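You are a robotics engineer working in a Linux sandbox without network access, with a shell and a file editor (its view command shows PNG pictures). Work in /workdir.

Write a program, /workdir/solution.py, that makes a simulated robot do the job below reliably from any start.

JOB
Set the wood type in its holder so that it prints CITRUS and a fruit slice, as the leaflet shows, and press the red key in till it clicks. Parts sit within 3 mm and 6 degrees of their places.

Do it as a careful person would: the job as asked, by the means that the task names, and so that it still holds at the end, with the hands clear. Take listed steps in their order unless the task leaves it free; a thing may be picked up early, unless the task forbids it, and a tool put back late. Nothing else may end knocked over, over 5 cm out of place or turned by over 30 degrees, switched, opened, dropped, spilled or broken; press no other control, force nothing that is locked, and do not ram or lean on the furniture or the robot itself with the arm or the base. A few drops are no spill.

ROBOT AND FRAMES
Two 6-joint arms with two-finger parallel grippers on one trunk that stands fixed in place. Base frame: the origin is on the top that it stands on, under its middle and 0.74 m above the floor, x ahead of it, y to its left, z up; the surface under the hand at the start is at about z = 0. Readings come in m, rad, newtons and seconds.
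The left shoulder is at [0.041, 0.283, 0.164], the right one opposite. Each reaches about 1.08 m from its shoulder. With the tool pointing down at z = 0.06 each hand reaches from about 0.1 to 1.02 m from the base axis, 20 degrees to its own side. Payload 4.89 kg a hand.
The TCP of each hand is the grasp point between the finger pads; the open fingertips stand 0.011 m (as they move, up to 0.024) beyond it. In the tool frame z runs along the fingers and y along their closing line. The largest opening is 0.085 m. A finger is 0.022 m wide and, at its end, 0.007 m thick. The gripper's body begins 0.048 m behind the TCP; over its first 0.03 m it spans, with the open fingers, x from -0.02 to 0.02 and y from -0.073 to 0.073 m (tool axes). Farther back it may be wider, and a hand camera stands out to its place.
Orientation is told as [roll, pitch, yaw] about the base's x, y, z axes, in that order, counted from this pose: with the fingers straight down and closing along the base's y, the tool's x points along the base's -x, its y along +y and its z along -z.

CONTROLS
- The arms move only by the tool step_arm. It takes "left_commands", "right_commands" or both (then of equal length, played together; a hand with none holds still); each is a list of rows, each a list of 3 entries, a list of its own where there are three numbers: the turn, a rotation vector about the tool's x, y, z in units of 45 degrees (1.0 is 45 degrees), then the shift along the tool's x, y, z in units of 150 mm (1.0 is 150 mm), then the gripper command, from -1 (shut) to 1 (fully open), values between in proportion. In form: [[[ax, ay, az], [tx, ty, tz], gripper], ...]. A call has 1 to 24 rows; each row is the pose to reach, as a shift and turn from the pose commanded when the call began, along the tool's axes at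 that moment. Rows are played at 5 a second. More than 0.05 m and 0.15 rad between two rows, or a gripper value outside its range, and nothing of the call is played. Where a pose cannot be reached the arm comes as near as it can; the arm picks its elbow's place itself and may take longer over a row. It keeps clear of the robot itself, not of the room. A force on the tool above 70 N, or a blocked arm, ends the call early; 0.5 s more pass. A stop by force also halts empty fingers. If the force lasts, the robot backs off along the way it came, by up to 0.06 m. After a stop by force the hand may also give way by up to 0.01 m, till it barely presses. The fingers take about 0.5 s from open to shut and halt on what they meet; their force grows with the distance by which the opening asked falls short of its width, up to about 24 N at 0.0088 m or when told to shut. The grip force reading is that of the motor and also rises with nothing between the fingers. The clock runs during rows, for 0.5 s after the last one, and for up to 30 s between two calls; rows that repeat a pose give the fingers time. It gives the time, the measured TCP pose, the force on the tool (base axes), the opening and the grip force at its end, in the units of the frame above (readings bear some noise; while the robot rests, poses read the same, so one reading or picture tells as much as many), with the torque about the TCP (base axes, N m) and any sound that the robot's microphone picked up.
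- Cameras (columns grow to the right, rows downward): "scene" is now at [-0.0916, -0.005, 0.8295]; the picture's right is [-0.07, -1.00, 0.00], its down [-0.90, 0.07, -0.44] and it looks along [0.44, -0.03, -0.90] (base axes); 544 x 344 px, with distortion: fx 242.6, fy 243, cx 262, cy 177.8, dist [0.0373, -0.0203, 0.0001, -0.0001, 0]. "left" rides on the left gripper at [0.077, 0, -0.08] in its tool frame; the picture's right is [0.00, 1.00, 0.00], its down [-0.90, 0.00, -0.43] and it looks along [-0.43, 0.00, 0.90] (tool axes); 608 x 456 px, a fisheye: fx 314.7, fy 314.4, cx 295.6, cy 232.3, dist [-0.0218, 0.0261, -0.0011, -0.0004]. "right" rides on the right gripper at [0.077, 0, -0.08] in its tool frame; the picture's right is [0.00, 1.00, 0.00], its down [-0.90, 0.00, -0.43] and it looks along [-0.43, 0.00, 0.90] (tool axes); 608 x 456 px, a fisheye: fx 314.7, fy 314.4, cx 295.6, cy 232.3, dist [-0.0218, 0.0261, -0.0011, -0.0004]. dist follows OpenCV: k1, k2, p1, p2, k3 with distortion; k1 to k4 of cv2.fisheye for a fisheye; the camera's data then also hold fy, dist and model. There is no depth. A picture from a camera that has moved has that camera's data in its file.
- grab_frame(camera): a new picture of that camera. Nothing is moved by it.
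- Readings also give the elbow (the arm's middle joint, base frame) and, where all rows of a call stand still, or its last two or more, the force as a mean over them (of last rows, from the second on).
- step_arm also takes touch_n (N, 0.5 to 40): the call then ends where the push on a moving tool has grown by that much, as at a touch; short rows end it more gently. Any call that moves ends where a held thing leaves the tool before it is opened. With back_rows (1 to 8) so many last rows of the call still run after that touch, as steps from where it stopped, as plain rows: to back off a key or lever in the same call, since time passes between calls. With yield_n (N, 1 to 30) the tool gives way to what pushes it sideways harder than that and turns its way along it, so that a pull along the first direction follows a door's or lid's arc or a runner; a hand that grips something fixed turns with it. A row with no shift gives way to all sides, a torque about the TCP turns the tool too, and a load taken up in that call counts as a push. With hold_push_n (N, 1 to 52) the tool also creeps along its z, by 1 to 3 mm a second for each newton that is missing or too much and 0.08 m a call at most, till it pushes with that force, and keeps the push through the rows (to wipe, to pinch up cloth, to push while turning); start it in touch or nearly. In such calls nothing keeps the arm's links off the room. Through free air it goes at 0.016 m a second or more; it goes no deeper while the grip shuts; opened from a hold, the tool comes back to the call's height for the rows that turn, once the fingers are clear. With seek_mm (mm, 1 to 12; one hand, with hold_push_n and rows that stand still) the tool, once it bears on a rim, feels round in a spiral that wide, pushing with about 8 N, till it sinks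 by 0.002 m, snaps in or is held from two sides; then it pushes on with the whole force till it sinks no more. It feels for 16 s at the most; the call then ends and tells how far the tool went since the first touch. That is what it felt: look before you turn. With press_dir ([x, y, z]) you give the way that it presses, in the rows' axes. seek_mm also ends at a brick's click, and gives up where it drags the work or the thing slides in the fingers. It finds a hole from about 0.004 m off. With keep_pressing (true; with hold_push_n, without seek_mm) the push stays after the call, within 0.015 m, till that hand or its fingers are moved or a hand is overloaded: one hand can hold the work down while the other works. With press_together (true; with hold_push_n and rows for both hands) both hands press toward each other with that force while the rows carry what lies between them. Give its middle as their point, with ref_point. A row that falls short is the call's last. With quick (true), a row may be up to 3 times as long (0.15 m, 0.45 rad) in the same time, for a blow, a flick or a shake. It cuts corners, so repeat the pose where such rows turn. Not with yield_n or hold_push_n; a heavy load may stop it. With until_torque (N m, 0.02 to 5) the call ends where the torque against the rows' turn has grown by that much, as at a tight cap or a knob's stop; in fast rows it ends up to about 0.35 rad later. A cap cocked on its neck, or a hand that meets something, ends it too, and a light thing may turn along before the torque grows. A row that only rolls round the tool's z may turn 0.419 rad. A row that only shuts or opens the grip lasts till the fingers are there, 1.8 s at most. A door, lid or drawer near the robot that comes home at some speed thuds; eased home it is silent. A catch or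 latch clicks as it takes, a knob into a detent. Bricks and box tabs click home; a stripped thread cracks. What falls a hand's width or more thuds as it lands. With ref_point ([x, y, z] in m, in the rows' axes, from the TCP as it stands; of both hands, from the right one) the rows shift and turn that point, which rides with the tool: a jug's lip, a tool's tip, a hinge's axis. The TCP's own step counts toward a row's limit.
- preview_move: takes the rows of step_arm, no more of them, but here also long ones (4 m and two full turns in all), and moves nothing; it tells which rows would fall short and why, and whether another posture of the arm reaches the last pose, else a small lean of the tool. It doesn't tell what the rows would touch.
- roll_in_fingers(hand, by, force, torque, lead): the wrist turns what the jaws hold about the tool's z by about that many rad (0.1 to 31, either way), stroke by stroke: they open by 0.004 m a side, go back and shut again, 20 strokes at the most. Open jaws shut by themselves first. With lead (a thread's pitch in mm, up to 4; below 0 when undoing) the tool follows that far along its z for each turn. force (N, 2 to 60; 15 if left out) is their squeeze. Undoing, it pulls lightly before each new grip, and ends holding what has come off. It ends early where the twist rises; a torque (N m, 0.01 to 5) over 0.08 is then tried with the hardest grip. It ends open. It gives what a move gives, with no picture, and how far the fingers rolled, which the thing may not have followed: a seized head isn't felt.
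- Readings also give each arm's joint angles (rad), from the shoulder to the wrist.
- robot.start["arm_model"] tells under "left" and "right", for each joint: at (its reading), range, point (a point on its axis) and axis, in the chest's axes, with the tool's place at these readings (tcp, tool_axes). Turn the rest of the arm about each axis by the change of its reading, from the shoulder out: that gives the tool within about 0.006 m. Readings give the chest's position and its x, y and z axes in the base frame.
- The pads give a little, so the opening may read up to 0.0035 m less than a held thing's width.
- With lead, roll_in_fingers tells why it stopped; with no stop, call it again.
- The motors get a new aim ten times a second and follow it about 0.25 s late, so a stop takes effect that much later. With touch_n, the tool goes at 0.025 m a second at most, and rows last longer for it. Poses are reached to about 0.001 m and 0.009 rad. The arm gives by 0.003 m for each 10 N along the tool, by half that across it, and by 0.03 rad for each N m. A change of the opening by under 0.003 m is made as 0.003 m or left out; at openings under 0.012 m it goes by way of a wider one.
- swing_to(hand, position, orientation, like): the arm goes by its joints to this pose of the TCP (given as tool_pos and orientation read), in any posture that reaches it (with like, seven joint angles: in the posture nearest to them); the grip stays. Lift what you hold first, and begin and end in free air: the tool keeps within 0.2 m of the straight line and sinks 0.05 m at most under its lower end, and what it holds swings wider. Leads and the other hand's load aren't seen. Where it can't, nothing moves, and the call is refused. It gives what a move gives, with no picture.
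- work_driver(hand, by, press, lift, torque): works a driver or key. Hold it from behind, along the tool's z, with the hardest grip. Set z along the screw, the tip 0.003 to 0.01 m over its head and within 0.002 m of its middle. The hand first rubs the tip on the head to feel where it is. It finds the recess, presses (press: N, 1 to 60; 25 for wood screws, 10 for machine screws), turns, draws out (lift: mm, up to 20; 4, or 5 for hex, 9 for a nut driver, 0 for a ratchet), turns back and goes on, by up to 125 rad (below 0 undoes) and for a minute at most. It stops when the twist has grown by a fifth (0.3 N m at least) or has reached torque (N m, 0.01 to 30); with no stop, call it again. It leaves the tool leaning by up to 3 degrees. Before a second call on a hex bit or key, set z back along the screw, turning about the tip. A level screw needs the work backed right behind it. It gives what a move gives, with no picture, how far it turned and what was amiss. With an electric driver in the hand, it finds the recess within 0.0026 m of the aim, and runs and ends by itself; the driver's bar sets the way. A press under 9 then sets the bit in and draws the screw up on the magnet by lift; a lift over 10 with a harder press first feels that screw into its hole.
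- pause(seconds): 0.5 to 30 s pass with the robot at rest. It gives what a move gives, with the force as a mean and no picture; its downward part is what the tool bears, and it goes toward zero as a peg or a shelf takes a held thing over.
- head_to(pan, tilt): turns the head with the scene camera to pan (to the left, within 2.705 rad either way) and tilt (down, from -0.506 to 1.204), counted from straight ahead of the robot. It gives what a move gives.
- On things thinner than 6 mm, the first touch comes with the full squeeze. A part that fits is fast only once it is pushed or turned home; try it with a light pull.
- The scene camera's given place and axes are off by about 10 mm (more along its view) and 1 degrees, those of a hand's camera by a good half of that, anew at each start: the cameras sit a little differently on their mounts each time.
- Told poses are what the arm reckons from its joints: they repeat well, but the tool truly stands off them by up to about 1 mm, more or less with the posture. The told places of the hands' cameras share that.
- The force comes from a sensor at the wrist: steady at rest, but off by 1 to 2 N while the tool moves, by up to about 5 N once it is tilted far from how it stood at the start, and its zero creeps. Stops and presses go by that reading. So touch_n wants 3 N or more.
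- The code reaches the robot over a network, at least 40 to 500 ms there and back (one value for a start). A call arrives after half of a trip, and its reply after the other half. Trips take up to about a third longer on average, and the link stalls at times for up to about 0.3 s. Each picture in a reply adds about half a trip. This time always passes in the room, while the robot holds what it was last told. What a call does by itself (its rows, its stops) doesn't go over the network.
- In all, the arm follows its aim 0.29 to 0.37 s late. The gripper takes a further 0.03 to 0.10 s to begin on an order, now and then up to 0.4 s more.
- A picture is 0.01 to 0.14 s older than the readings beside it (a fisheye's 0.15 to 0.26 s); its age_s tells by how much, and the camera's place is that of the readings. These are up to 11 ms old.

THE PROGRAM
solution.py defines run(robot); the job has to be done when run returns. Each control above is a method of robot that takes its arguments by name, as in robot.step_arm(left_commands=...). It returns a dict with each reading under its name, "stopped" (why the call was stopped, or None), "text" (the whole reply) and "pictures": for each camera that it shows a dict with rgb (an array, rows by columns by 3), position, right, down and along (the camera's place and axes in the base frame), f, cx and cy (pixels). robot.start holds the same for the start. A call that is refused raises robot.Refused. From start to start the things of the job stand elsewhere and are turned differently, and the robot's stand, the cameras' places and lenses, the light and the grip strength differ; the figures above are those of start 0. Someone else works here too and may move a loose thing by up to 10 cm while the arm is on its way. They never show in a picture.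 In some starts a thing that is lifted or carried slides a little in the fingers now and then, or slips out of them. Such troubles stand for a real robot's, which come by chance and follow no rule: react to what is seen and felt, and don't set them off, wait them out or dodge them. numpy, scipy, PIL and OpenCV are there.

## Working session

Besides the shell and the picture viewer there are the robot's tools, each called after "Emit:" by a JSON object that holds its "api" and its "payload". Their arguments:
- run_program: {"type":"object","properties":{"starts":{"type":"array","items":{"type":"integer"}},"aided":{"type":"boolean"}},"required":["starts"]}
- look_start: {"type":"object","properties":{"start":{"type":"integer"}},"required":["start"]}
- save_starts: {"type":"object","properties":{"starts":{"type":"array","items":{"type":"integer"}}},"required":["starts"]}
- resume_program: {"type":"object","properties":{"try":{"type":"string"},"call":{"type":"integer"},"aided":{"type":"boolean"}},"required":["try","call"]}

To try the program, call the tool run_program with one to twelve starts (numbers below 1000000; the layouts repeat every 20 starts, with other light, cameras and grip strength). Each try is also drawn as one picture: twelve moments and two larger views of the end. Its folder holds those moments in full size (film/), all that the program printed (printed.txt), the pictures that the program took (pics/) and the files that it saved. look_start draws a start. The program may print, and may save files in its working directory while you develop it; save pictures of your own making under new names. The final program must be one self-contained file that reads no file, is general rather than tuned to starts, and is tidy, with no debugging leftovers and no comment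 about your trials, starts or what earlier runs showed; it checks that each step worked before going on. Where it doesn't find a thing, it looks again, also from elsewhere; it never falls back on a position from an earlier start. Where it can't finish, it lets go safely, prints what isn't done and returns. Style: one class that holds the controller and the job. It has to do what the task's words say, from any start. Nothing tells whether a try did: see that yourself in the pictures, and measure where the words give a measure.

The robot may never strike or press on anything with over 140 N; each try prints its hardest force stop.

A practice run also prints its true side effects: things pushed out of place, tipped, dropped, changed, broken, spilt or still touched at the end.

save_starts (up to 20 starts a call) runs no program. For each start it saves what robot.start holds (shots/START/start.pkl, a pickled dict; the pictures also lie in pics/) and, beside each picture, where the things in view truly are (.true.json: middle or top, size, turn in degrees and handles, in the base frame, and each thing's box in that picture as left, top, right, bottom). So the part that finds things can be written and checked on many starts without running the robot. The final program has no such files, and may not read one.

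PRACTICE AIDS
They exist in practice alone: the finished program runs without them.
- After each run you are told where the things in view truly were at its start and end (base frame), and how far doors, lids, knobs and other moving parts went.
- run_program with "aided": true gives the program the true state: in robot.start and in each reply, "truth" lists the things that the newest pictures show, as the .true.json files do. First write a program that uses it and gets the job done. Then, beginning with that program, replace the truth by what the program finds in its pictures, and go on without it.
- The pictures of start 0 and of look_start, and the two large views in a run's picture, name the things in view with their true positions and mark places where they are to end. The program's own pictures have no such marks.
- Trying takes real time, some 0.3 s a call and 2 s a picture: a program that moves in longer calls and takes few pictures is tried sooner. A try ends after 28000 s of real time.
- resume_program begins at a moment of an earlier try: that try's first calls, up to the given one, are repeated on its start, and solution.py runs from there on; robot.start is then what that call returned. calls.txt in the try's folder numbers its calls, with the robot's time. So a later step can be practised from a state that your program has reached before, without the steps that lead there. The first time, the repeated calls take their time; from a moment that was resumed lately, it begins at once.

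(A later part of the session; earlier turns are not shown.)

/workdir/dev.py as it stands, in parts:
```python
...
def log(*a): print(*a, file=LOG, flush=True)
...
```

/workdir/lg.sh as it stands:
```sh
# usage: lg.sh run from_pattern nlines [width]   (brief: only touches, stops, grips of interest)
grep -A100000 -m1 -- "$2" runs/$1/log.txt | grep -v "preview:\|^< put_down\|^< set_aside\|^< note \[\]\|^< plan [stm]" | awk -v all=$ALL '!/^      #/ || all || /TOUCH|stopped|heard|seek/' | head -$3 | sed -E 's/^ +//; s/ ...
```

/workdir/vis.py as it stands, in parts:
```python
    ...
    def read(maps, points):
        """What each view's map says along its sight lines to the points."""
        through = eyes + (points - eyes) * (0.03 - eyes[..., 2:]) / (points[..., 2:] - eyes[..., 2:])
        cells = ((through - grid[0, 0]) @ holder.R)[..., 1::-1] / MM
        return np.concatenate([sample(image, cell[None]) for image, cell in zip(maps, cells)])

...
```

```bash
cd /workdir && grep -E "#(68[7-9]|69[0-9]|70[0-3]|77[0-6]|79[2-9]|80[0-7]|89[5-9]|90[0-9]) " runs/030_start50/log.txt | sed -E 's/^ +//; s/, /,/g' | cut -c1-230; grep -n "find_holder" runs/030_start50/log.txt | cut -c1-220
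```

```text
#687 t1440.7 l n24 [276.9,103.0,88.5] [0.1,0.2,70.5] o30.1 F[0.7,-0.5,-0.3] T[0.09,0.05,0.0]   
#688 t1442.7 l n5 [263.7,116.6,88.4] [-0.1,0.2,90.3] o30.1 F[0.4,-0.2,-0.2] T[0.04,0.02,0.0]   
#689 t1444.0 l n2 [264.1,116.6,81.6] [-0.1,0.2,90.3] o30.1 F[0.0,0.0,0.3] T[0.02,-0.01,0.01]   
#690 t1447.3 l n12 [264.2,115.9,58.0] [0.0,0.1,90.8] o30.1 F[1.3,-1.3,-8.2] T[0.0,-0.06,0.0] {'touch_n': 8} stopped in row 12 (left hand): TOUCH 
#691 t1448.8 l n3 [264.2,115.9,58.0] [0.0,0.1,90.8] o30.1 F[0.3,-0.5,-9.3] T[0.0,-0.02,0.02]   
#692 t1451.4 l n3 [264.2,115.9,58.0] [0.0,0.1,90.8] o40.0 F[0.2,0.1,0.3] T[0.0,0.03,0.01]   
#693 t1453.1 l n4 [263.8,116.1,91.4] [0.0,0.1,90.8] o40.0 F[0.2,0.2,-0.8] T[-0.02,-0.01,-0.03]   
#694 t1455.0 l n3 [263.9,116.0,91.4] [0.0,0.1,90.8] o0.0 F[0.1,0.2,-0.9] T[-0.02,-0.03,-0.03]   
#695 t1456.4 l n2 [264.6,114.3,79.0] [0.0,0.1,90.8] o0.0 F[-0.1,0.1,0.2] T[0.0,-0.03,0.0]   
#696 t1459.0 l n11 [264.3,114.6,66.9] [0.0,0.1,90.8] o0.0 F[0.2,0.2,0.7] T[-0.03,-0.01,0.01] {'touch_n': 4} stopped in row 9 (left hand): TOUCH 
#697 t1461.7 l n9 [264.3,114.7,64.9] [0.0,0.1,90.8] o0.0 F[-2.8,2.8,12.5] T[0.01,0.08,-0.03] {'hold_push_n': 14}  
#698 t1464.4 l n9 [264.3,114.7,64.8] [0.0,0.2,90.8] o0.0 F[-6.1,5.4,27.1] T[0.04,0.15,-0.01] {'hold_push_n': 26}  
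#699 t1467.2 l n9 [264.3,114.7,64.8] [0.0,0.2,90.8] o0.0 F[-8.0,7.2,35.7] T[0.02,0.2,-0.04] {'hold_push_n': 38}  
#700 t1469.9 l n9 [264.3,114.7,64.7] [0.0,0.3,90.7] o0.0 F[-11.1,9.6,50.1] T[0.04,0.25,-0.04] {'hold_push_n': 52}  
#701 t1471.7 l n4 [264.5,115.3,68.9] [0.0,0.1,90.8] o0.0 F[0.1,0.2,-0.8] T[0.0,0.0,-0.02]   
#702 t1473.5 l n4 [264.4,115.3,87.6] [0.0,0.1,90.8] o0.0 F[-0.2,0.0,-0.6] T[-0.01,-0.04,-0.01]   
#703 t1477.8 l n17 [263.0,-39.3,99.7] [0.2,-0.2,0.2] o85.1 F[0.1,0.5,-0.3] T[-0.04,0.0,0.0]   
#771 t1605.8 l n5 [261.2,116.2,100.2] [-2.7,0.0,87.0] o44.5 F[0.4,-0.2,-0.2] T[0.03,0.02,0.0]   
#772 t1607.4 l n3 [262.3,116.6,71.5] [-2.7,0.0,87.0] o44.5 F[0.4,0.4,0.0] T[-0.06,0.04,0.0]   
#773 t1609.4 l n5 [263.4,116.6,55.6] [-2.7,0.0,87.0] o44.5 F[0.0,0.5,0.0] T[-0.06,-0.02,0.01] {'touch_n': 5}  
#774 t1611.2 l n3 [263.5,116.5,55.8] [-2.8,0.0,87.0] o30.4 F[0.0,0.3,0.1] T[-0.03,-0.06,0.06]   [('heard','snap')]
#775 t1613.2 l n5 [263.6,116.5,87.9] [-2.8,0.0,87.0] o30.4 F[0.2,0.6,-0.8] T[-0.07,0.0,-0.01]   [('heard','pop')]
#776 t1619.0 l n24 [371.3,1.9,88.0] [-0.4,6.0,-76.1] o30.4 F[0.5,0.9,-0.7] T[-0.1,0.06,0.01]   
#792 t1648.9 l n5 [263.8,116.1,87.7] [-0.1,-0.2,90.1] o30.1 F[0.3,0.1,-0.3] T[0.03,0.02,0.01]   
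#793 t1650.2 l n2 [265.0,115.9,82.6] [-0.1,-0.2,90.1] o30.1 F[0.0,0.6,-0.1] T[-0.07,-0.04,0.0]   
#794 t1653.4 l n12 [264.1,115.4,61.0] [-0.1,-0.2,90.1] o30.1 F[0.4,-0.1,-0.8] T[-0.09,-0.03,0.0] {'touch_n': 8} stopped in row 12 (left hand): TOUCH 
#795 t1654.9 l n3 [264.1,115.4,61.0] [-0.1,-0.2,90.1] o30.1 F[0.2,0.1,-1.2] T[-0.11,-0.01,0.01]   
#796 t1656.7 l n3 [264.1,115.5,61.7] [-0.1,-0.2,90.1] o40.0 F[0.1,0.6,0.0] T[-0.08,-0.01,0.01]   
#797 t1658.4 l n4 [264.0,115.5,88.4] [-0.1,-0.2,90.1] o40.0 F[0.1,0.4,-1.1] T[-0.05,0.01,-0.01]   
#798 t1660.2 l n3 [264.0,115.5,88.3] [-0.1,-0.2,90.1] o0.0 F[0.3,0.4,-1.1] T[-0.06,0.03,-0.02]   
#799 t1661.6 l n2 [264.3,115.4,79.2] [-0.1,-0.2,90.1] o0.0 F[0.0,0.5,-0.1] T[-0.06,-0.04,0.01]   
#800 t1663.9 l n11 [263.8,115.1,69.5] [-0.1,-0.2,90.1] o0.0 F[0.5,0.1,0.9] T[-0.03,0.01,0.0] {'touch_n': 4} stopped in row 8 (left hand): TOUCH 
#801 t1666.6 l n9 [264.4,114.4,64.8] [-0.1,0.3,90.1] o0.0 F[-3.4,0.0,13.9] T[-0.09,0.08,0.0] {'hold_push_n': 14}  
#802 t1669.4 l n9 [264.4,114.4,64.7] [-0.1,0.2,90.1] o0.0 F[-5.7,5.4,26.3] T[0.0,0.11,-0.03] {'hold_push_n': 26}  
#803 t1672.4 l n9 [264.4,114.3,64.7] [-0.1,0.2,90.0] o0.0 F[-8.0,7.5,37.8] T[-0.01,0.18,-0.03] {'hold_push_n': 38}  
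#804 t1675.2 l n9 [264.4,114.3,64.6] [-0.1,0.3,90.0] o0.0 F[-11.1,10.0,52.3] T[0.01,0.24,-0.04] {'hold_push_n': 52}  
#805 t1676.5 l n4 [264.0,114.1,64.9] [0.1,0.3,90.1] o0.0 F[-1.2,2.5,5.9] T[-0.04,-0.01,-0.02]  stopped in row 3 (left hand): the force on the tool passed its limit at 70 N (the readings are from after the stop) [('stops so far','1
#806 t1678.3 l n4 [263.7,114.1,88.3] [0.1,0.3,90.1] o0.0 F[0.1,0.7,-0.9] T[-0.09,-0.02,-0.03]   [('stops so far','1,the hardest at 70 N')]
#807 t1682.7 l n17 [263.2,-38.3,100.3] [-0.2,0.1,0.1] o85.1 F[0.2,0.8,-0.3] T[-0.11,0.01,-0.01]   [('stops so far','1,the hardest at 70 N')]
#895 t1848.5 l n7 [264.0,115.5,87.9] [0.1,0.1,-89.5] o30.1 F[0.6,0.3,-0.6] T[-0.03,0.05,-0.01]   [('stops so far','1,the hardest at 70 N')]
#896 t1849.9 l n2 [264.2,116.3,82.2] [0.1,0.1,-89.5] o30.1 F[0.1,0.7,-0.4] T[-0.1,0.0,-0.01]   [('stops so far','1,the hardest at 70 N')]
#897 t1853.0 l n12 [264.1,115.8,60.3] [0.0,0.1,-89.5] o30.1 F[0.6,0.1,-2.5] T[-0.12,0.04,-0.01] {'touch_n': 8} stopped in row 12 (left hand): TOUCH [('stops so far','1,the hardest at 70 N')]
#898 t1854.6 l n3 [264.1,115.8,60.3] [0.1,0.1,-89.5] o30.1 F[0.2,0.4,-3.3] T[-0.09,0.0,-0.01]   [('stops so far','1,the hardest at 70 N')]
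#899 t1856.3 l n3 [264.2,115.8,61.2] [0.1,0.1,-89.5] o40.0 F[0.3,0.9,-0.6] T[-0.11,0.02,-0.01]   [('stops so far','1,the hardest at 70 N')]
#900 t1858.0 l n4 [264.2,115.8,88.3] [0.1,0.1,-89.5] o40.0 F[0.3,0.4,-1.1] T[-0.04,0.02,-0.03]   [('stops so far','1,the hardest at 70 N')]
#901 t1859.8 l n3 [264.2,115.7,88.2] [0.1,0.1,-89.5] o0.0 F[0.2,0.5,-1.0] T[-0.06,0.02,-0.03]   [('stops so far','1,the hardest at 70 N')]
#902 t1861.2 l n2 [263.8,115.0,79.7] [0.1,0.1,-89.5] o0.0 F[0.3,0.5,0.0] T[-0.07,0.01,0.0]   [('stops so far','1,the hardest at 70 N')]
#903 t1863.5 l n11 [263.6,115.0,69.4] [0.1,0.1,-89.5] o0.0 F[0.4,1.1,0.4] T[-0.16,0.01,-0.02] {'touch_n': 4} stopped in row 8 (left hand): TOUCH [('stops so far','1,the hardest at 70 N')]
#904 t1866.2 l n9 [263.7,114.5,65.0] [0.1,0.1,-89.5] o0.0 F[-3.2,3.9,14.2] T[-0.11,0.06,0.02] {'hold_push_n': 14}  [('heard','snap'),('stops so far','1,the hardest at 70 N')]
#905 t1869.0 l n9 [263.8,114.5,65.0] [0.1,0.1,-89.5] o0.0 F[-3.2,3.9,14.0] T[-0.12,0.07,0.02] {'hold_push_n': 14}  [('stops so far','1,the hardest at 70 N')]
#906 t1870.8 l n4 [263.7,115.4,83.6] [0.0,0.1,-89.5] o0.0 F[0.2,0.6,-1.0] T[-0.08,0.0,-0.02]   [('stops so far','1,the hardest at 70 N')]
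#907 t1872.3 l n3 [263.7,115.1,87.8] [0.1,0.1,-89.5] o0.0 F[0.1,0.8,-1.1] T[-0.13,-0.01,-0.01]   [('stops so far','1,the hardest at 70 N')]
#908 t1876.7 l n17 [264.8,36.9,100.1] [-0.1,0.0,-0.1] o85.1 F[0.4,1.3,-0.8] T[-0.19,0.03,0.0]   [('stops so far','1,the hardest at 70 N')]
20:< find_holder None holder@[264.5, 37.6, 0.0]/[0.0, 0.0, -89.8] su0.94[0.0, -5.0, 4.4, -8.1, 5.1, -4.6] cpu4.8
318:< find_holder None holder@[264.6, 37.1, 0.0]/[0.0, 0.0, -89.7] su0.95[5.3, -3.5, 0.8, -14.6, -0.9, 8.7] cpu4.7
```

```bash
cd /workdir && sh lg.sh 030_start50 "set_part C" 400 190 | grep -v "^< look" | head -130
```

```text
> set_part C
< note [C@[346.9,-73.1,10.0]/[0.0,0.0,-32.4] sc0.96 su0.98; key@[191.6,-152.5,8.0]/[-101.0,90.0,0.0] sc0.98 su0.88; R@[403.6,24.6,10.0]/[0.0,0.0,17.5] sc0.95 su0.94] 
> pick_up set C@[346.9,-73.1,10.0]/[0.0,0.0,-32.4] pose [344.8,-71.8,35.1] [0.0,0.0,-32.0] open 44
#46 r n6 [344.4,-72.1,88.1] [0.2,-0.1,-32.5] o0.0 F[-0.8,0.0,-0.8]   the held thing left the tool 
> lose C
< lose None 
< pick_up False 
> search_holder C 0.45
stray C@[330.2,-62.2,11.2]/[175.2,-86.8,139.0] sc0.27
< note [I@[179.0,144.5,10.0]/[0.0,0.0,72.5] sc0.95 su0.99; O@[314.2,279.1,10.0]/[0.0,0.0,86.0] sc0.95 su0.99] 
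< note [I@[179.2,145.5,10.0]/[0.0,0.0,73.8] sc0.94 su0.98; key@[191.8,-152.8,8.0]/[-100.6,90.0,0.0] sc0.93 su0.94; E@[235.8,-213.5,10.0]/[0.0,0.0,-97.0] sc0.96 su0.99; U@[321.1,-209.9,10.0]/
< note [S@[126.3,50.9,10.0]/[0.0,0.0,28.0] sc0.95 su1.00; I@[178.9,145.3,10.0]/[0.0,0.0,72.4] sc0.93 su0.95; C@[330.7,-62.6,10.5]/[-48.1,-90.0,0.0] sc0.87 su0.92] 
< note [S@[125.9,51.1,10.0]/[0.0,0.0,28.1] sc0.96 su0.94; T@[135.5,-21.3,10.0]/[0.0,0.0,108.8] sc0.96 su0.99; R@[403.7,24.2,10.0]/[0.0,0.0,17.1] sc0.96 su0.96] 
< note [I@[178.3,145.4,10.0]/[0.0,0.0,71.4] sc0.93 su0.97; key@[191.1,-153.1,8.0]/[-101.4,90.0,0.0] sc0.96 su0.94; slice@[370.7,207.4,10.0]/[0.0,0.0,71.5] sc0.95 su0.95] 
< note [S@[126.7,50.4,10.0]/[0.0,0.0,27.8] sc0.97 su0.93; I@[179.1,144.3,10.0]/[0.0,0.0,72.7] sc0.92 su0.99; R@[403.5,23.5,10.0]/[0.0,0.0,17.7] sc0.97 su0.95] 
< search_holder None 
< note [C@[330.6,-61.9,10.5]/[-132.6,90.0,0.0] sc0.94 su0.89; U@[321.0,-209.4,10.0]/[0.0,0.0,65.0] sc0.95 su1.00] 
< note [C@[330.8,-62.0,10.5]/[-48.2,-90.0,0.0] sc0.97 su0.94; U@[321.1,-209.3,10.0]/[0.0,0.0,65.6] sc0.96 su1.00] 
< note [C@[330.8,-61.9,10.5]/[-132.8,90.0,0.0] sc0.95 su0.99; U@[321.2,-209.6,10.0]/[0.0,0.0,64.9] sc0.95 su1.00] 
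< note [C@[330.7,-61.8,10.5]/[-132.9,90.0,0.0] sc0.95 su0.95; U@[321.0,-209.4,10.0]/[0.0,0.0,64.9] sc0.95 su1.00] 
> pick_up move C@[330.7,-61.8,10.5]/[-132.9,90.0,0.0] pose [329.7,-60.7,31.2] [0.0,0.0,43.0] open 30
< pick_up True 
> put_down C@[380.0,-60.0,10.5]/[90.0,90.0,0.0]
< note [R@[402.5,24.8,10.0]/[0.0,0.0,17.6] sc0.95 su0.98] 
#84 r n10 [380.4,-59.7,31.4] [0.2,-0.3,179.9] o23.2 F[-0.3,-0.2,0.3] t3  TOUCH 
> search_holder C 0.45
stray C@[194.3,-136.9,19.9]/[53.5,-35.1,-86.4] sc-0.27
< note [I@[179.3,144.5,10.0]/[0.0,0.0,72.6] sc0.95 su1.00; O@[314.4,279.2,10.0]/[0.0,0.0,84.6] sc0.95 su0.98] 
< note [I@[179.1,145.6,10.0]/[0.0,0.0,72.5] sc0.92 su0.98; key@[191.9,-153.0,8.0]/[-100.5,90.0,0.0] sc0.97 su0.99; E@[235.9,-213.8,10.0]/[0.0,0.0,-95.8] sc0.96 su0.99; U@[321.3,-210.3,10.0]/
< note [S@[126.2,51.1,10.0]/[0.0,0.0,28.1] sc0.95 su0.98; I@[178.7,145.5,10.0]/[0.0,0.0,72.1] sc0.93 su0.92] 
< note [S@[125.7,51.2,10.0]/[0.0,0.0,28.2] sc0.96 su0.95; T@[135.4,-21.3,10.0]/[0.0,0.0,108.7] sc0.96 su0.98; R@[403.4,24.2,10.0]/[0.0,0.0,17.0] sc0.96 su0.97] 
< note [I@[178.2,145.7,10.0]/[0.0,0.0,71.5] sc0.93 su0.97; key@[191.1,-153.2,8.0]/[-101.7,90.0,0.0] sc0.96 su0.98; slice@[370.9,207.7,10.0]/[0.0,0.0,72.0] sc0.95 su0.97] 
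< note [S@[126.2,50.3,10.0]/[0.0,0.0,27.6] sc0.97 su0.95; I@[178.9,144.5,10.0]/[0.0,0.0,72.6] sc0.92 su1.00; R@[403.9,23.4,10.0]/[0.0,0.0,17.6] sc0.97 su0.94] 
< search_holder None 
> pick_up tip C@[381.2,-58.7,10.5]/[89.1,90.0,0.0] pose [381.5,-73.7,28.1] [0.0,-35.0,91.0] open 44
< pick_up True 
> put_down C@[380.0,-60.0,10.0]/[-0.0,0.0,-90.0]
#113 r n16 [380.7,-55.6,88.3] [0.0,17.6,90.4] o0.0 F[0.3,-0.8,-0.1]   the held thing left the tool 
> lose C
< lose None 
> search_holder C 0.45
stray C@[234.6,162.0,27.1]/[-79.4,52.2,-90.8] sc-0.15
< note [I@[179.1,144.7,10.0]/[0.0,0.0,72.6] sc0.95 su0.98; O@[314.1,279.2,10.0]/[0.0,0.0,84.5] sc0.95 su0.99] 
< note [I@[179.1,145.6,10.0]/[0.0,0.0,72.5] sc0.92 su0.98; key@[191.8,-152.8,8.0]/[-100.4,90.0,0.0] sc0.97 su0.99; E@[235.8,-213.5,10.0]/[0.0,0.0,-95.6] sc0.96 su1.00; U@[321.2,-210.0,10.0]/
< note [S@[126.3,50.9,10.0]/[0.0,0.0,28.1] sc0.91 su0.84; I@[178.8,145.2,10.0]/[0.0,0.0,72.0] sc0.96 su0.84] 
< note [S@[125.8,51.2,10.0]/[0.0,0.0,28.2] sc0.97 su0.90; T@[135.4,-21.2,10.0]/[0.0,0.0,108.7] sc0.96 su0.97; R@[403.5,24.2,10.0]/[0.0,0.0,17.0] sc0.96 su0.90] 
< note [I@[178.4,145.5,10.0]/[0.0,0.0,71.6] sc0.93 su0.97; key@[191.3,-153.3,8.0]/[-101.6,90.0,0.0] sc0.96 su0.96] 
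< note [S@[126.2,50.4,10.0]/[0.0,0.0,28.1] sc0.97 su0.86; I@[178.8,144.5,10.0]/[0.0,0.0,72.7] sc0.93 su1.00; R@[403.6,23.4,10.0]/[0.0,0.0,17.8] sc0.96 su0.90] 
< search_holder None 
< note [E@[235.3,-213.0,10.0]/[0.0,0.0,-97.2] sc0.96 su0.98; U@[320.5,-209.5,10.0]/[0.0,0.0,65.9] sc0.97 su1.00; R@[402.9,24.1,10.0]/[0.0,0.0,17.4] sc0.96 su0.89] 
< note [U@[320.7,-209.2,10.0]/[0.0,0.0,65.3] sc0.97 su1.00; R@[403.2,25.0,10.0]/[0.0,0.0,17.7] sc0.93 su0.96] 
< note [O@[313.2,278.6,10.0]/[0.0,0.0,85.4] sc0.90 su0.96; slice@[370.4,206.8,10.0]/[0.0,0.0,72.5] sc0.95 su0.96; R@[402.7,23.8,10.0]/[0.0,0.0,18.2] sc0.96 su0.93] 
< note [U@[321.1,-208.5,10.0]/[0.0,0.0,65.6] sc0.98 su1.00] 
< note [T@[136.5,-21.3,10.0]/[0.0,0.0,106.7] sc0.87 su0.76; I@[179.4,145.1,10.0]/[0.0,0.0,72.0] sc0.96 su0.98] 
< note [T@[136.3,-20.5,10.0]/[0.0,0.0,109.9] sc0.96 su1.00; key@[191.9,-152.0,8.0]/[-100.6,90.0,0.0] sc0.93 su0.96; E@[236.1,-212.9,10.0]/[0.0,0.0,-96.3] sc0.95 su0.94; U@[321.6,-209.4,10.0]
< note [key@[192.2,-152.5,8.0]/[-100.4,90.0,0.0] sc1.00 su1.00; E@[236.0,-213.1,10.0]/[0.0,0.0,-96.9] sc0.96 su0.96; U@[321.1,-209.9,10.0]/[0.0,0.0,63.0] sc0.96 su0.86] 
< note [E@[235.9,-212.3,10.0]/[0.0,0.0,-96.9] sc0.97 su0.99; U@[321.4,-208.7,10.0]/[0.0,0.0,65.3] sc0.96 su0.99; key@[191.8,-151.6,8.0]/[-103.3,90.0,0.0] sc0.92 su0.85] 
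< note [O@[312.9,277.9,10.0]/[0.0,0.0,85.4] sc0.92 su1.00; slice@[370.2,206.2,10.0]/[0.0,0.0,71.9] sc0.93 su1.00; R@[402.4,23.2,10.0]/[0.0,0.0,17.3] sc0.95 su1.00] 
< note [S@[126.9,50.2,10.0]/[0.0,0.0,28.4] sc0.98 su1.00; T@[136.3,-21.8,10.0]/[0.0,0.0,109.2] sc0.97 su1.00; I@[179.5,144.2,10.0]/[0.0,0.0,72.7] sc0.96 su0.97] 
< note [S@[126.6,50.1,10.0]/[0.0,0.0,28.4] sc0.93 su0.86; I@[179.2,143.9,10.0]/[0.0,0.0,72.3] sc0.96 su0.98; O@[314.1,277.9,10.0]/[0.0,0.0,85.9] sc0.96 su0.93; slice@[371.2,206.0,10.0]/[0.0,
< note [I@[178.4,144.0,10.0]/[0.0,0.0,72.0] sc0.97 su0.98; O@[312.7,277.6,10.0]/[0.0,0.0,84.3] sc0.97 su1.00; slice@[370.0,206.0,10.0]/[0.0,0.0,71.8] sc0.94 su0.96] 
< note [I@[178.7,143.7,10.0]/[0.0,0.0,72.0] sc0.95 su0.98; O@[313.6,277.3,10.0]/[0.0,0.0,82.5] sc0.96 su0.87] 
> search_holder C 0.25
stray C@[195.1,-140.2,19.1]/[49.5,12.5,122.7] sc-0.26
< note [I@[178.9,144.6,10.0]/[0.0,0.0,72.6] sc0.95 su0.99; O@[314.0,279.2,10.0]/[0.0,0.0,84.5] sc0.96 su0.97] 
< note [I@[179.0,146.0,10.0]/[0.0,0.0,72.6] sc0.94 su0.98; E@[235.9,-213.5,10.0]/[0.0,0.0,-95.6] sc0.96 su0.94; U@[321.3,-210.0,10.0]/[0.0,0.0,64.3] sc0.96 su0.93] 
< note [S@[126.2,51.2,10.0]/[0.0,0.0,28.0] sc0.95 su0.96; I@[178.8,145.7,10.0]/[0.0,0.0,72.0] sc0.93 su0.92] 
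< note [S@[126.0,51.1,10.0]/[0.0,0.0,28.2] sc0.97 su0.90; T@[135.6,-21.3,10.0]/[0.0,0.0,108.6] sc0.94 su0.95; R@[403.5,24.1,10.0]/[0.0,0.0,16.4] sc0.94 su0.82] 
< note [I@[178.5,145.0,10.0]/[0.0,0.0,71.2] sc0.92 su0.97; key@[191.3,-153.3,8.0]/[-101.6,90.0,0.0] sc0.96 su0.98; slice@[370.6,206.8,10.0]/[0.0,0.0,71.8] sc0.95 su0.96] 
< note [S@[126.3,50.5,10.0]/[0.0,0.0,27.9] sc0.97 su0.91; I@[178.8,144.6,10.0]/[0.0,0.0,72.7] sc0.92 su0.97; R@[403.6,23.6,10.0]/[0.0,0.0,17.7] sc0.97 su0.90] 
< search_holder None 
< note [E@[235.4,-213.0,10.0]/[0.0,0.0,-97.1] sc0.96 su0.98; U@[320.6,-209.4,10.0]/[0.0,0.0,66.3] sc0.97 su1.00; R@[402.9,24.1,10.0]/[0.0,0.0,17.6] sc0.96 su0.89] 
< note [U@[320.9,-209.0,10.0]/[0.0,0.0,65.6] sc0.94 su0.98; R@[403.2,25.2,10.0]/[0.0,0.0,17.7] sc0.95 su0.97] 
< note [I@[312.5,273.0,10.0]/[0.0,0.0,86.4] sc0.92 su0.70; slice@[370.2,207.0,10.0]/[0.0,0.0,72.7] sc0.94 su0.97; R@[402.6,24.0,10.0]/[0.0,0.0,18.0] sc0.96 su0.93] 
< note [U@[321.1,-208.6,10.0]/[0.0,0.0,65.6] sc0.98 su1.00] 
< note [S@[127.1,50.8,10.0]/[0.0,0.0,27.8] sc0.95 su1.00; T@[136.7,-21.2,10.0]/[0.0,0.0,107.5] sc0.94 su0.88; I@[179.7,144.9,10.0]/[0.0,0.0,72.2] sc0.97 su0.99] 
< note [T@[136.5,-20.3,10.0]/[0.0,0.0,109.9] sc0.95 su1.00; E@[236.3,-212.8,10.0]/[0.0,0.0,-95.8] sc0.95 su0.90; U@[321.8,-209.3,10.0]/[0.0,0.0,65.3] sc0.98 su0.99] 
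< note [I@[137.7,-24.4,10.0]/[0.0,0.0,109.0] sc0.85 su0.72; key@[192.1,-152.7,8.0]/[-100.9,90.0,0.0] sc1.00 su1.00; E@[236.1,-213.2,10.0]/[0.0,0.0,-97.3] sc0.95 su0.96; U@[321.2,-210.0,10.0]
< note [E@[236.1,-212.1,10.0]/[0.0,0.0,-97.2] sc0.94 su0.97; U@[321.6,-208.5,10.0]/[0.0,0.0,65.4] sc0.96 su0.97] 
< note [O@[312.6,277.8,10.0]/[0.0,0.0,85.3] sc0.91 su0.99; slice@[369.8,206.1,10.0]/[0.0,0.0,71.8] sc0.94 su1.00; R@[402.0,23.5,10.0]/[0.0,0.0,17.2] sc0.94 su1.00] 
< note [S@[126.9,50.2,10.0]/[0.0,0.0,28.3] sc0.98 su1.00; T@[136.3,-21.8,10.0]/[0.0,0.0,108.7] sc0.97 su0.99; I@[179.4,144.3,10.0]/[0.0,0.0,72.9] sc0.96 su0.97] 
< note [S@[126.6,49.9,10.0]/[0.0,0.0,27.6] sc0.97 su0.98; I@[179.1,143.8,10.0]/[0.0,0.0,72.4] sc0.96 su0.97; O@[313.9,277.7,10.0]/[0.0,0.0,85.9] sc0.95 su0.95; slice@[370.9,205.9,10.0]/[0.0,
< note [I@[178.3,144.0,10.0]/[0.0,0.0,72.1] sc0.98 su0.98; O@[312.7,277.6,10.0]/[0.0,0.0,85.5] sc0.97 su0.98; slice@[370.0,206.1,10.0]/[0.0,0.0,71.8] sc0.94 su0.96] 
< note [I@[178.6,143.7,10.0]/[0.0,0.0,72.6] sc0.96 su0.99; O@[313.4,277.5,10.0]/[0.0,0.0,85.6] sc0.97 su0.85] 
> search_holder C 0.25
stray C@[198.6,-138.2,17.9]/[97.1,36.1,99.4] sc-0.23
< note [I@[178.8,144.3,10.0]/[0.0,0.0,72.4] sc0.95 su0.99; O@[313.7,278.8,10.0]/[0.0,0.0,84.4] sc0.96 su0.95] 
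< note [I@[179.0,145.6,10.0]/[0.0,0.0,72.5] sc0.94 su0.99; key@[191.8,-152.9,8.0]/[-100.7,90.0,0.0] sc0.93 su0.99; E@[235.8,-213.7,10.0]/[0.0,0.0,-95.6] sc0.96 su0.98; U@[321.1,-210.0,10.0]/
< note [S@[126.1,51.0,10.0]/[0.0,0.0,27.9] sc0.96 su0.99; I@[178.7,145.5,10.0]/[0.0,0.0,72.2] sc0.93 su0.93] 
< note [S@[125.8,51.3,10.0]/[0.0,0.0,28.4] sc0.97 su0.93; T@[135.5,-21.1,10.0]/[0.0,0.0,108.7] sc0.95 su0.96; R@[403.5,24.2,10.0]/[0.0,0.0,16.4] sc0.95 su0.84] 
< note [I@[178.6,145.0,10.0]/[0.0,0.0,71.5] sc0.93 su0.96; key@[191.4,-153.3,8.0]/[-101.4,90.0,0.0] sc0.96 su0.95; slice@[370.8,207.0,10.0]/[0.0,0.0,71.9] sc0.96 su0.97] 
< note [S@[126.5,50.1,10.0]/[0.0,0.0,27.7] sc0.97 su0.96; I@[179.1,144.3,10.0]/[0.0,0.0,72.6] sc0.91 su1.00; R@[404.0,23.3,10.0]/[0.0,0.0,18.0] sc0.97 su0.95] 
< search_holder None 
> change_hands
< find_holder None holder@[264.6,37.1,0.0]/[0.0,0.0,-89.7] su0.95[5.3,-3.5,0.8,-14.6,-0.9,8.7]
< change_hands None 
< note [E@[235.8,-213.8,10.0]/[0.0,0.0,-96.9] sc0.97 su0.97; U@[321.2,-209.9,10.0]/[0.0,0.0,65.9] sc0.96 su0.92; R@[403.2,24.2,10.0]/[0.0,0.0,18.2] sc0.95 su0.89] 
< note [slice@[370.6,206.8,10.0]/[0.0,0.0,72.4] sc0.93 su0.97; R@[403.1,23.7,10.0]/[0.0,0.0,18.5] sc0.96 su0.83] 
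< note [U@[321.1,-209.4,10.0]/[0.0,0.0,65.9] sc0.98 su1.00; C@[375.4,-77.6,13.0]/[180.0,0.0,91.9] sc0.97 su0.70] 
> search_holder C 0.45
stray C@[193.7,-135.3,16.4]/[34.1,1.1,-15.1] sc-0.20
< note [I@[179.2,145.5,10.0]/[0.0,0.0,75.4] sc0.95 su0.92; key@[192.1,-152.2,10.0]/[0.0,0.0,100.7] sc0.98 su0.76; E@[236.4,-214.5,10.0]/[0.0,0.0,-94.7] sc0.96 su0.81; U@[322.3,-211.0,10.0]/[
< note [I@[179.1,144.2,10.0]/[0.0,0.0,72.3] sc0.96 su0.93; O@[313.8,278.5,10.0]/[0.0,0.0,86.3] sc0.95 su0.91] 
< note [S@[126.5,49.9,10.0]/[0.0,0.0,28.0] sc0.97 su0.83; T@[136.1,-22.5,10.0]/[0.0,0.0,109.7] sc0.97 su0.87; slice@[371.4,206.8,10.0]/[0.0,0.0,71.5] sc0.96 su0.92] 
< note [S@[126.1,49.8,10.0]/[0.0,0.0,29.4] sc0.96 su0.78; I@[178.7,144.2,10.0]/[0.0,0.0,72.4] sc0.91 su0.93; R@[403.7,23.5,10.0]/[0.0,0.0,17.7] sc0.97 su0.88] 
< note [T@[134.9,-22.4,10.0]/[0.0,0.0,109.1] sc0.95 su0.93; I@[177.9,144.6,10.0]/[0.0,0.0,72.0] sc0.91 su0.91; R@[403.5,23.4,10.0]/[0.0,0.0,18.0] sc0.95 su0.89] 
< note [S@[126.5,50.7,10.0]/[0.0,0.0,28.5] sc0.96 su0.82; T@[136.1,-21.7,10.0]/[0.0,0.0,108.3] sc0.96 su0.94; R@[404.5,24.2,10.0]/[0.0,0.0,16.5] sc0.96 su0.76] 
< search_holder None 
< note [U@[321.1,-210.1,10.0]/[0.0,0.0,65.5] sc0.95 su0.89; R@[403.2,24.2,10.0]/[0.0,0.0,18.3] sc0.95 su0.91] 
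< note [slice@[370.4,206.4,10.0]/[0.0,0.0,72.6] sc0.93 su0.96; R@[403.2,23.5,10.0]/[0.0,0.0,18.1] sc0.96 su0.80] 
< note [U@[321.3,-209.4,10.0]/[0.0,0.0,65.8] sc0.98 su1.00] 
< note [O@[313.2,277.8,10.0]/[0.0,0.0,86.1] sc0.94 su0.90; slice@[370.5,206.1,10.0]/[0.0,0.0,72.2] sc0.94 su0.92; R@[403.2,22.8,10.0]/[0.0,0.0,18.2] sc0.97 su0.71] 
< note [key@[191.7,-152.3,8.0]/[-101.6,90.0,0.0] sc0.96 su0.76; E@[236.0,-212.6,10.0]/[0.0,0.0,-97.3] sc0.97 su0.92; U@[321.5,-209.0,10.0]/[0.0,0.0,66.0] sc0.97 su0.80] 
< note [S@[127.3,50.3,10.0]/[0.0,0.0,26.9] sc0.97 su0.89; T@[136.8,-21.9,10.0]/[0.0,0.0,107.4] sc0.97 su0.85; I@[179.5,144.4,10.0]/[0.0,0.0,71.1] sc0.96 su0.95; key@[192.4,-153.8,8.0]/[-100.
< note [key@[192.9,-152.2,8.0]/[-100.4,90.0,0.0] sc0.99 su0.99; E@[236.8,-213.0,10.0]/[0.0,0.0,-96.4] sc0.94 su0.79; U@[322.5,-209.6,10.0]/[0.0,0.0,66.0] sc0.97 su0.80] 
< note [S@[127.7,51.0,10.0]/[0.0,0.0,27.7] sc0.95 su0.74; T@[137.2,-21.3,10.0]/[0.0,0.0,109.5] sc0.96 su0.93; key@[193.0,-153.1,8.0]/[-100.7,90.0,0.0] sc0.99 su0.79; E@[236.9,-213.4,10.0]/[0
< note [key@[192.6,-152.0,8.0]/[-100.8,90.0,0.0] sc0.99 su0.93; E@[236.9,-212.8,10.0]/[0.0,0.0,-96.4] sc0.97 su0.87] 
< note [S@[126.4,49.5,10.0]/[0.0,0.0,27.9] sc0.96 su0.88; I@[178.8,143.8,10.0]/[0.0,0.0,72.0] sc0.98 su0.92; O@[313.5,277.9,10.0]/[0.0,0.0,84.4] sc0.93 su0.88; slice@[371.0,206.3,10.0]/[0.0,
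< note [O@[313.1,277.6,10.0]/[0.0,0.0,86.5] sc0.94 su0.95; slice@[370.4,206.1,10.0]/[0.0,0.0,72.2] sc0.92 su0.96] 
< note [S@[126.9,49.3,10.0]/[0.0,0.0,29.3] sc0.97 su0.85; I@[179.3,143.4,10.0]/[0.0,0.0,72.1] sc0.97 su0.95; slice@[371.4,205.8,10.0]/[0.0,0.0,71.9] sc0.94 su0.89] 
< note [O@[312.8,276.8,10.0]/[0.0,0.0,85.1] sc0.97 su0.93; slice@[370.2,205.1,10.0]/[0.0,0.0,72.0] sc0.94 su0.87] 
> search_holder C 0.25
stray C@[198.4,-135.6,19.0]/[167.9,56.3,75.3] sc-0.23
< note [I@[178.8,145.1,10.0]/[0.0,0.0,72.5] sc0.94 su0.93; key@[192.0,-153.6,8.0]/[-100.6,90.0,0.0] sc0.97 su0.78; E@[236.1,-214.5,10.0]/[0.0,0.0,-94.5] sc0.96 su0.78; U@[321.8,-210.8,10.0]/
< note [I@[179.1,144.0,10.0]/[0.0,0.0,72.4] sc0.96 su0.97; O@[313.7,278.3,10.0]/[0.0,0.0,84.3] sc0.95 su0.82] 
< note [S@[126.5,50.0,10.0]/[0.0,0.0,28.3] sc0.96 su0.75; T@[136.0,-22.5,10.0]/[0.0,0.0,110.1] sc0.96 su0.80; slice@[371.4,207.0,10.0]/[0.0,0.0,71.2] sc0.97 su0.93] 
< note [S@[126.0,49.7,10.0]/[0.0,0.0,28.5] sc0.97 su0.84; I@[178.7,144.2,10.0]/[0.0,0.0,72.4] sc0.90 su0.93; R@[403.9,23.4,10.0]/[0.0,0.0,18.1] sc0.97 su0.86] 
< note [T@[135.0,-22.2,10.0]/[0.0,0.0,108.5] sc0.95 su0.88; I@[178.2,144.7,10.0]/[0.0,0.0,72.0] sc0.91 su0.94; R@[403.7,23.5,10.0]/[0.0,0.0,17.9] sc0.96 su0.83] 
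< note [S@[126.1,50.9,10.0]/[0.0,0.0,28.5] sc0.96 su0.80; T@[135.6,-21.5,10.0]/[0.0,0.0,108.6] sc0.97 su0.96] 
< search_holder None 
```

```bash
cd /workdir && grep -n "^MOUTH\|^PLINTH\|^BED\|^RIM\|^WIDTH\|^RELIEF" vis.py; cat > keystat.py <<'E'
import re,glob,sys
for d in sorted(glob.glob('runs/'+sys.argv[1])):
    try: L=open(d+'/log.txt').read().split('\n')
    except: continue
    on=False; out=[]
    for l in L:
        if l.startswith('> insert key'): on=True; out.append('\n   INS')
        if l.startswith('> press_key'): on=True; out.append('PRESS')
        if l.startswith(('< insert','< press_key')): on=False
        m=re.match(r'\s+#(\d+) t\S+ (\w) n\d+ \[(.*?)\] \[(.*?)\] o(\S+) F\[(.*?)\]',l)
        if on and m and ('touch_n' in l or 'hold_push' in l or 'heard' in l):
            p=m[3].split(', '); o=re.search(r"\{'(\w+)': (\d+)",l)
            out.append('%s%s:z%s,F%s%s%s'%(o[1][0] if o else '',o[2] if o else '',p[2],m[6].split(', ')[2],'T' if 'TOUCH' in l else '',' '+re.search(r"'heard', '(.*?)'",l)[1].upper() if 'heard' in l else ''))
    print(d[5:],' '.join(out))
E
python3 keystat.py '030_*' | cut -c1-260;  python3 keystat.py '025_*' | cut -c1-260
```

```text
14:WIDTH = {'C': 21, 'I': 13, 'T': 20, 'R': 22, 'U': 23, 'S': 19, 'slice': 30, 'key': 16, 'O': 24, 'E': 18}
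17:RELIEF = 3 * MM
20:PLINTH = np.array([120.5, 40.0, 17.0]) * MM
21:RIM = np.array([90.3, 22.1, 30.7]) * MM
22:MOUTH = np.array([83.6, 15.5, 30.7]) * MM
23:BED = 20.8 * MM
030_start46 
   INS t8:z63.3,F-0.9T PRESS t4:z70.1,F1.0T h14:z67.8,F11.0 h26:z64.7,F25.3 SNAP h26:z64.7,F25.5
030_start47 
   INS t8:z60.8,F-0.6T PRESS t4:z69.3,F1.3T h14:z66.4,F10.5 h26:z64.6,F28.2 SNAP h26:z64.6,F28.3
030_start48 
   INS t8:z60.1,F-0.8T PRESS t4:z69.0,F1.2T h14:z65.3,F10.2 SNAP h14:z64.7,F14.4
030_start49 
   INS t8:z60.9,F-1.3T PRESS t4:z69.1,F1.8T h14:z68.5,F13.4 h26:z64.6,F27.4 SNAP h26:z64.6,F24.8
030_start50 
   INS t8:z58.0,F-8.2T PRESS t4:z66.9,F0.7T h14:z64.9,F12.5 h26:z64.8,F27.1 h38:z64.8,F35.7 h52:z64.7,F50.1 
   INS t8:z61.0,F-0.8T PRESS t4:z69.5,F0.9T h14:z64.8,F13.9 h26:z64.7,F26.3 h38:z64.7,F37.8 h52:z64.6,F52.3 
   INS t8:z60.3,F-2.5T PRESS t4:z69.4,F0.4T h14:z65.0,F14.2 SNAP h14:z65.0,F14.0
030_start51 
   INS t8:z64.0,F-0.4T h8:z55.0,F1.6 t4:z54.9,F0.9T t6:z55.0,F0.9T t6:z54.6,F1.5T 
   INS t8:z56.2,F1.8 t4:z56.2,F1.7T t6:z56.3,F1.8T t6:z56.1,F1.5T 
   INS t8:z60.7,F-0.1T PRESS t4:z69.3,F2.1T h14:z68.5,F14.1 h26:z64.6,F25.6 SNAP h26:z64.6,F25.5
030_start52 
   INS t8:z60.3,F-0.7T PRESS t4:z69.1,F2.1T h14:z64.8,F10.1 SNAP h14:z64.7,F14.7
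030_start54 
   INS t8:z56.3,F0.4 t4:z56.3,F0.8T t6:z56.3,F0.8T t6:z56.2,F0.5T 
   INS t8:z60.2,F0.4T PRESS t4:z69.2,F1.1T h14:z64.9,F13.6 SNAP h14:z64.9,F13.7
030_start55 
   INS t8:z60.3,F-2.6T PRESS t4:z69.6,F1.1T h14:z68.7,F13.8 h26:z64.8,F25.4 SNAP h26:z64.8,F25.2
030_start56 
   INS t8:z63.2,F-1.0T PRESS t4:z69.8,F1.3T h14:z68.9,F13.4 h26:z65.3,F25.0 SNAP h26:z65.3,F27.9
030_start57 
   INS t8:z56.7,F1.2 t4:z56.5,F-0.2T t6:z56.5,F-0.4T t6:z56.5,F0.5T 
   INS t8:z60.1,F-1.8T PRESS t4:z69.3,F0.0T h14:z64.7,F15.3 SNAP h14:z64.8,F13.5
025_start39 
   INS t8:z63.5,F-0.5T h8:z55.7,F-0.3 t4:z55.6,F-0.4 t6:z55.5,F0.0T 
   INS t8:z61.0,F-1.4T PRESS t4:z69.2,F0.8T h14:z64.7,F14.6 SNAP h14:z64.7,F12.8
025_start41 
   INS t8:z60.8,F-1.6T PRESS t4:z69.7,F-0.4T h14:z64.8,F13.8 SNAP h14:z64.8,F13.8
025_start42 
025_start43 
   INS t8:z61.0,F-1.1T PRESS t4:z70.1,F0.6T h14:z65.6,F13.8 SNAP h14:z65.6,F16.2
025_start44 
   INS t8:z60.9,F-1.2T PRESS t4:z69.1,F1.1T h14:z64.3,F14.2 SNAP h14:z64.3,F14.2
025_start45 
   INS t8:z56.7,F1.7 t4:z56.7,F1.1T t6:z56.7,F1.7T 
   INS t8:z59.9,F-0.6T PRESS t4:z69.1,F1.6T h14:z65.7,F9.5 SNAP h14:z65.0,F14.3
```

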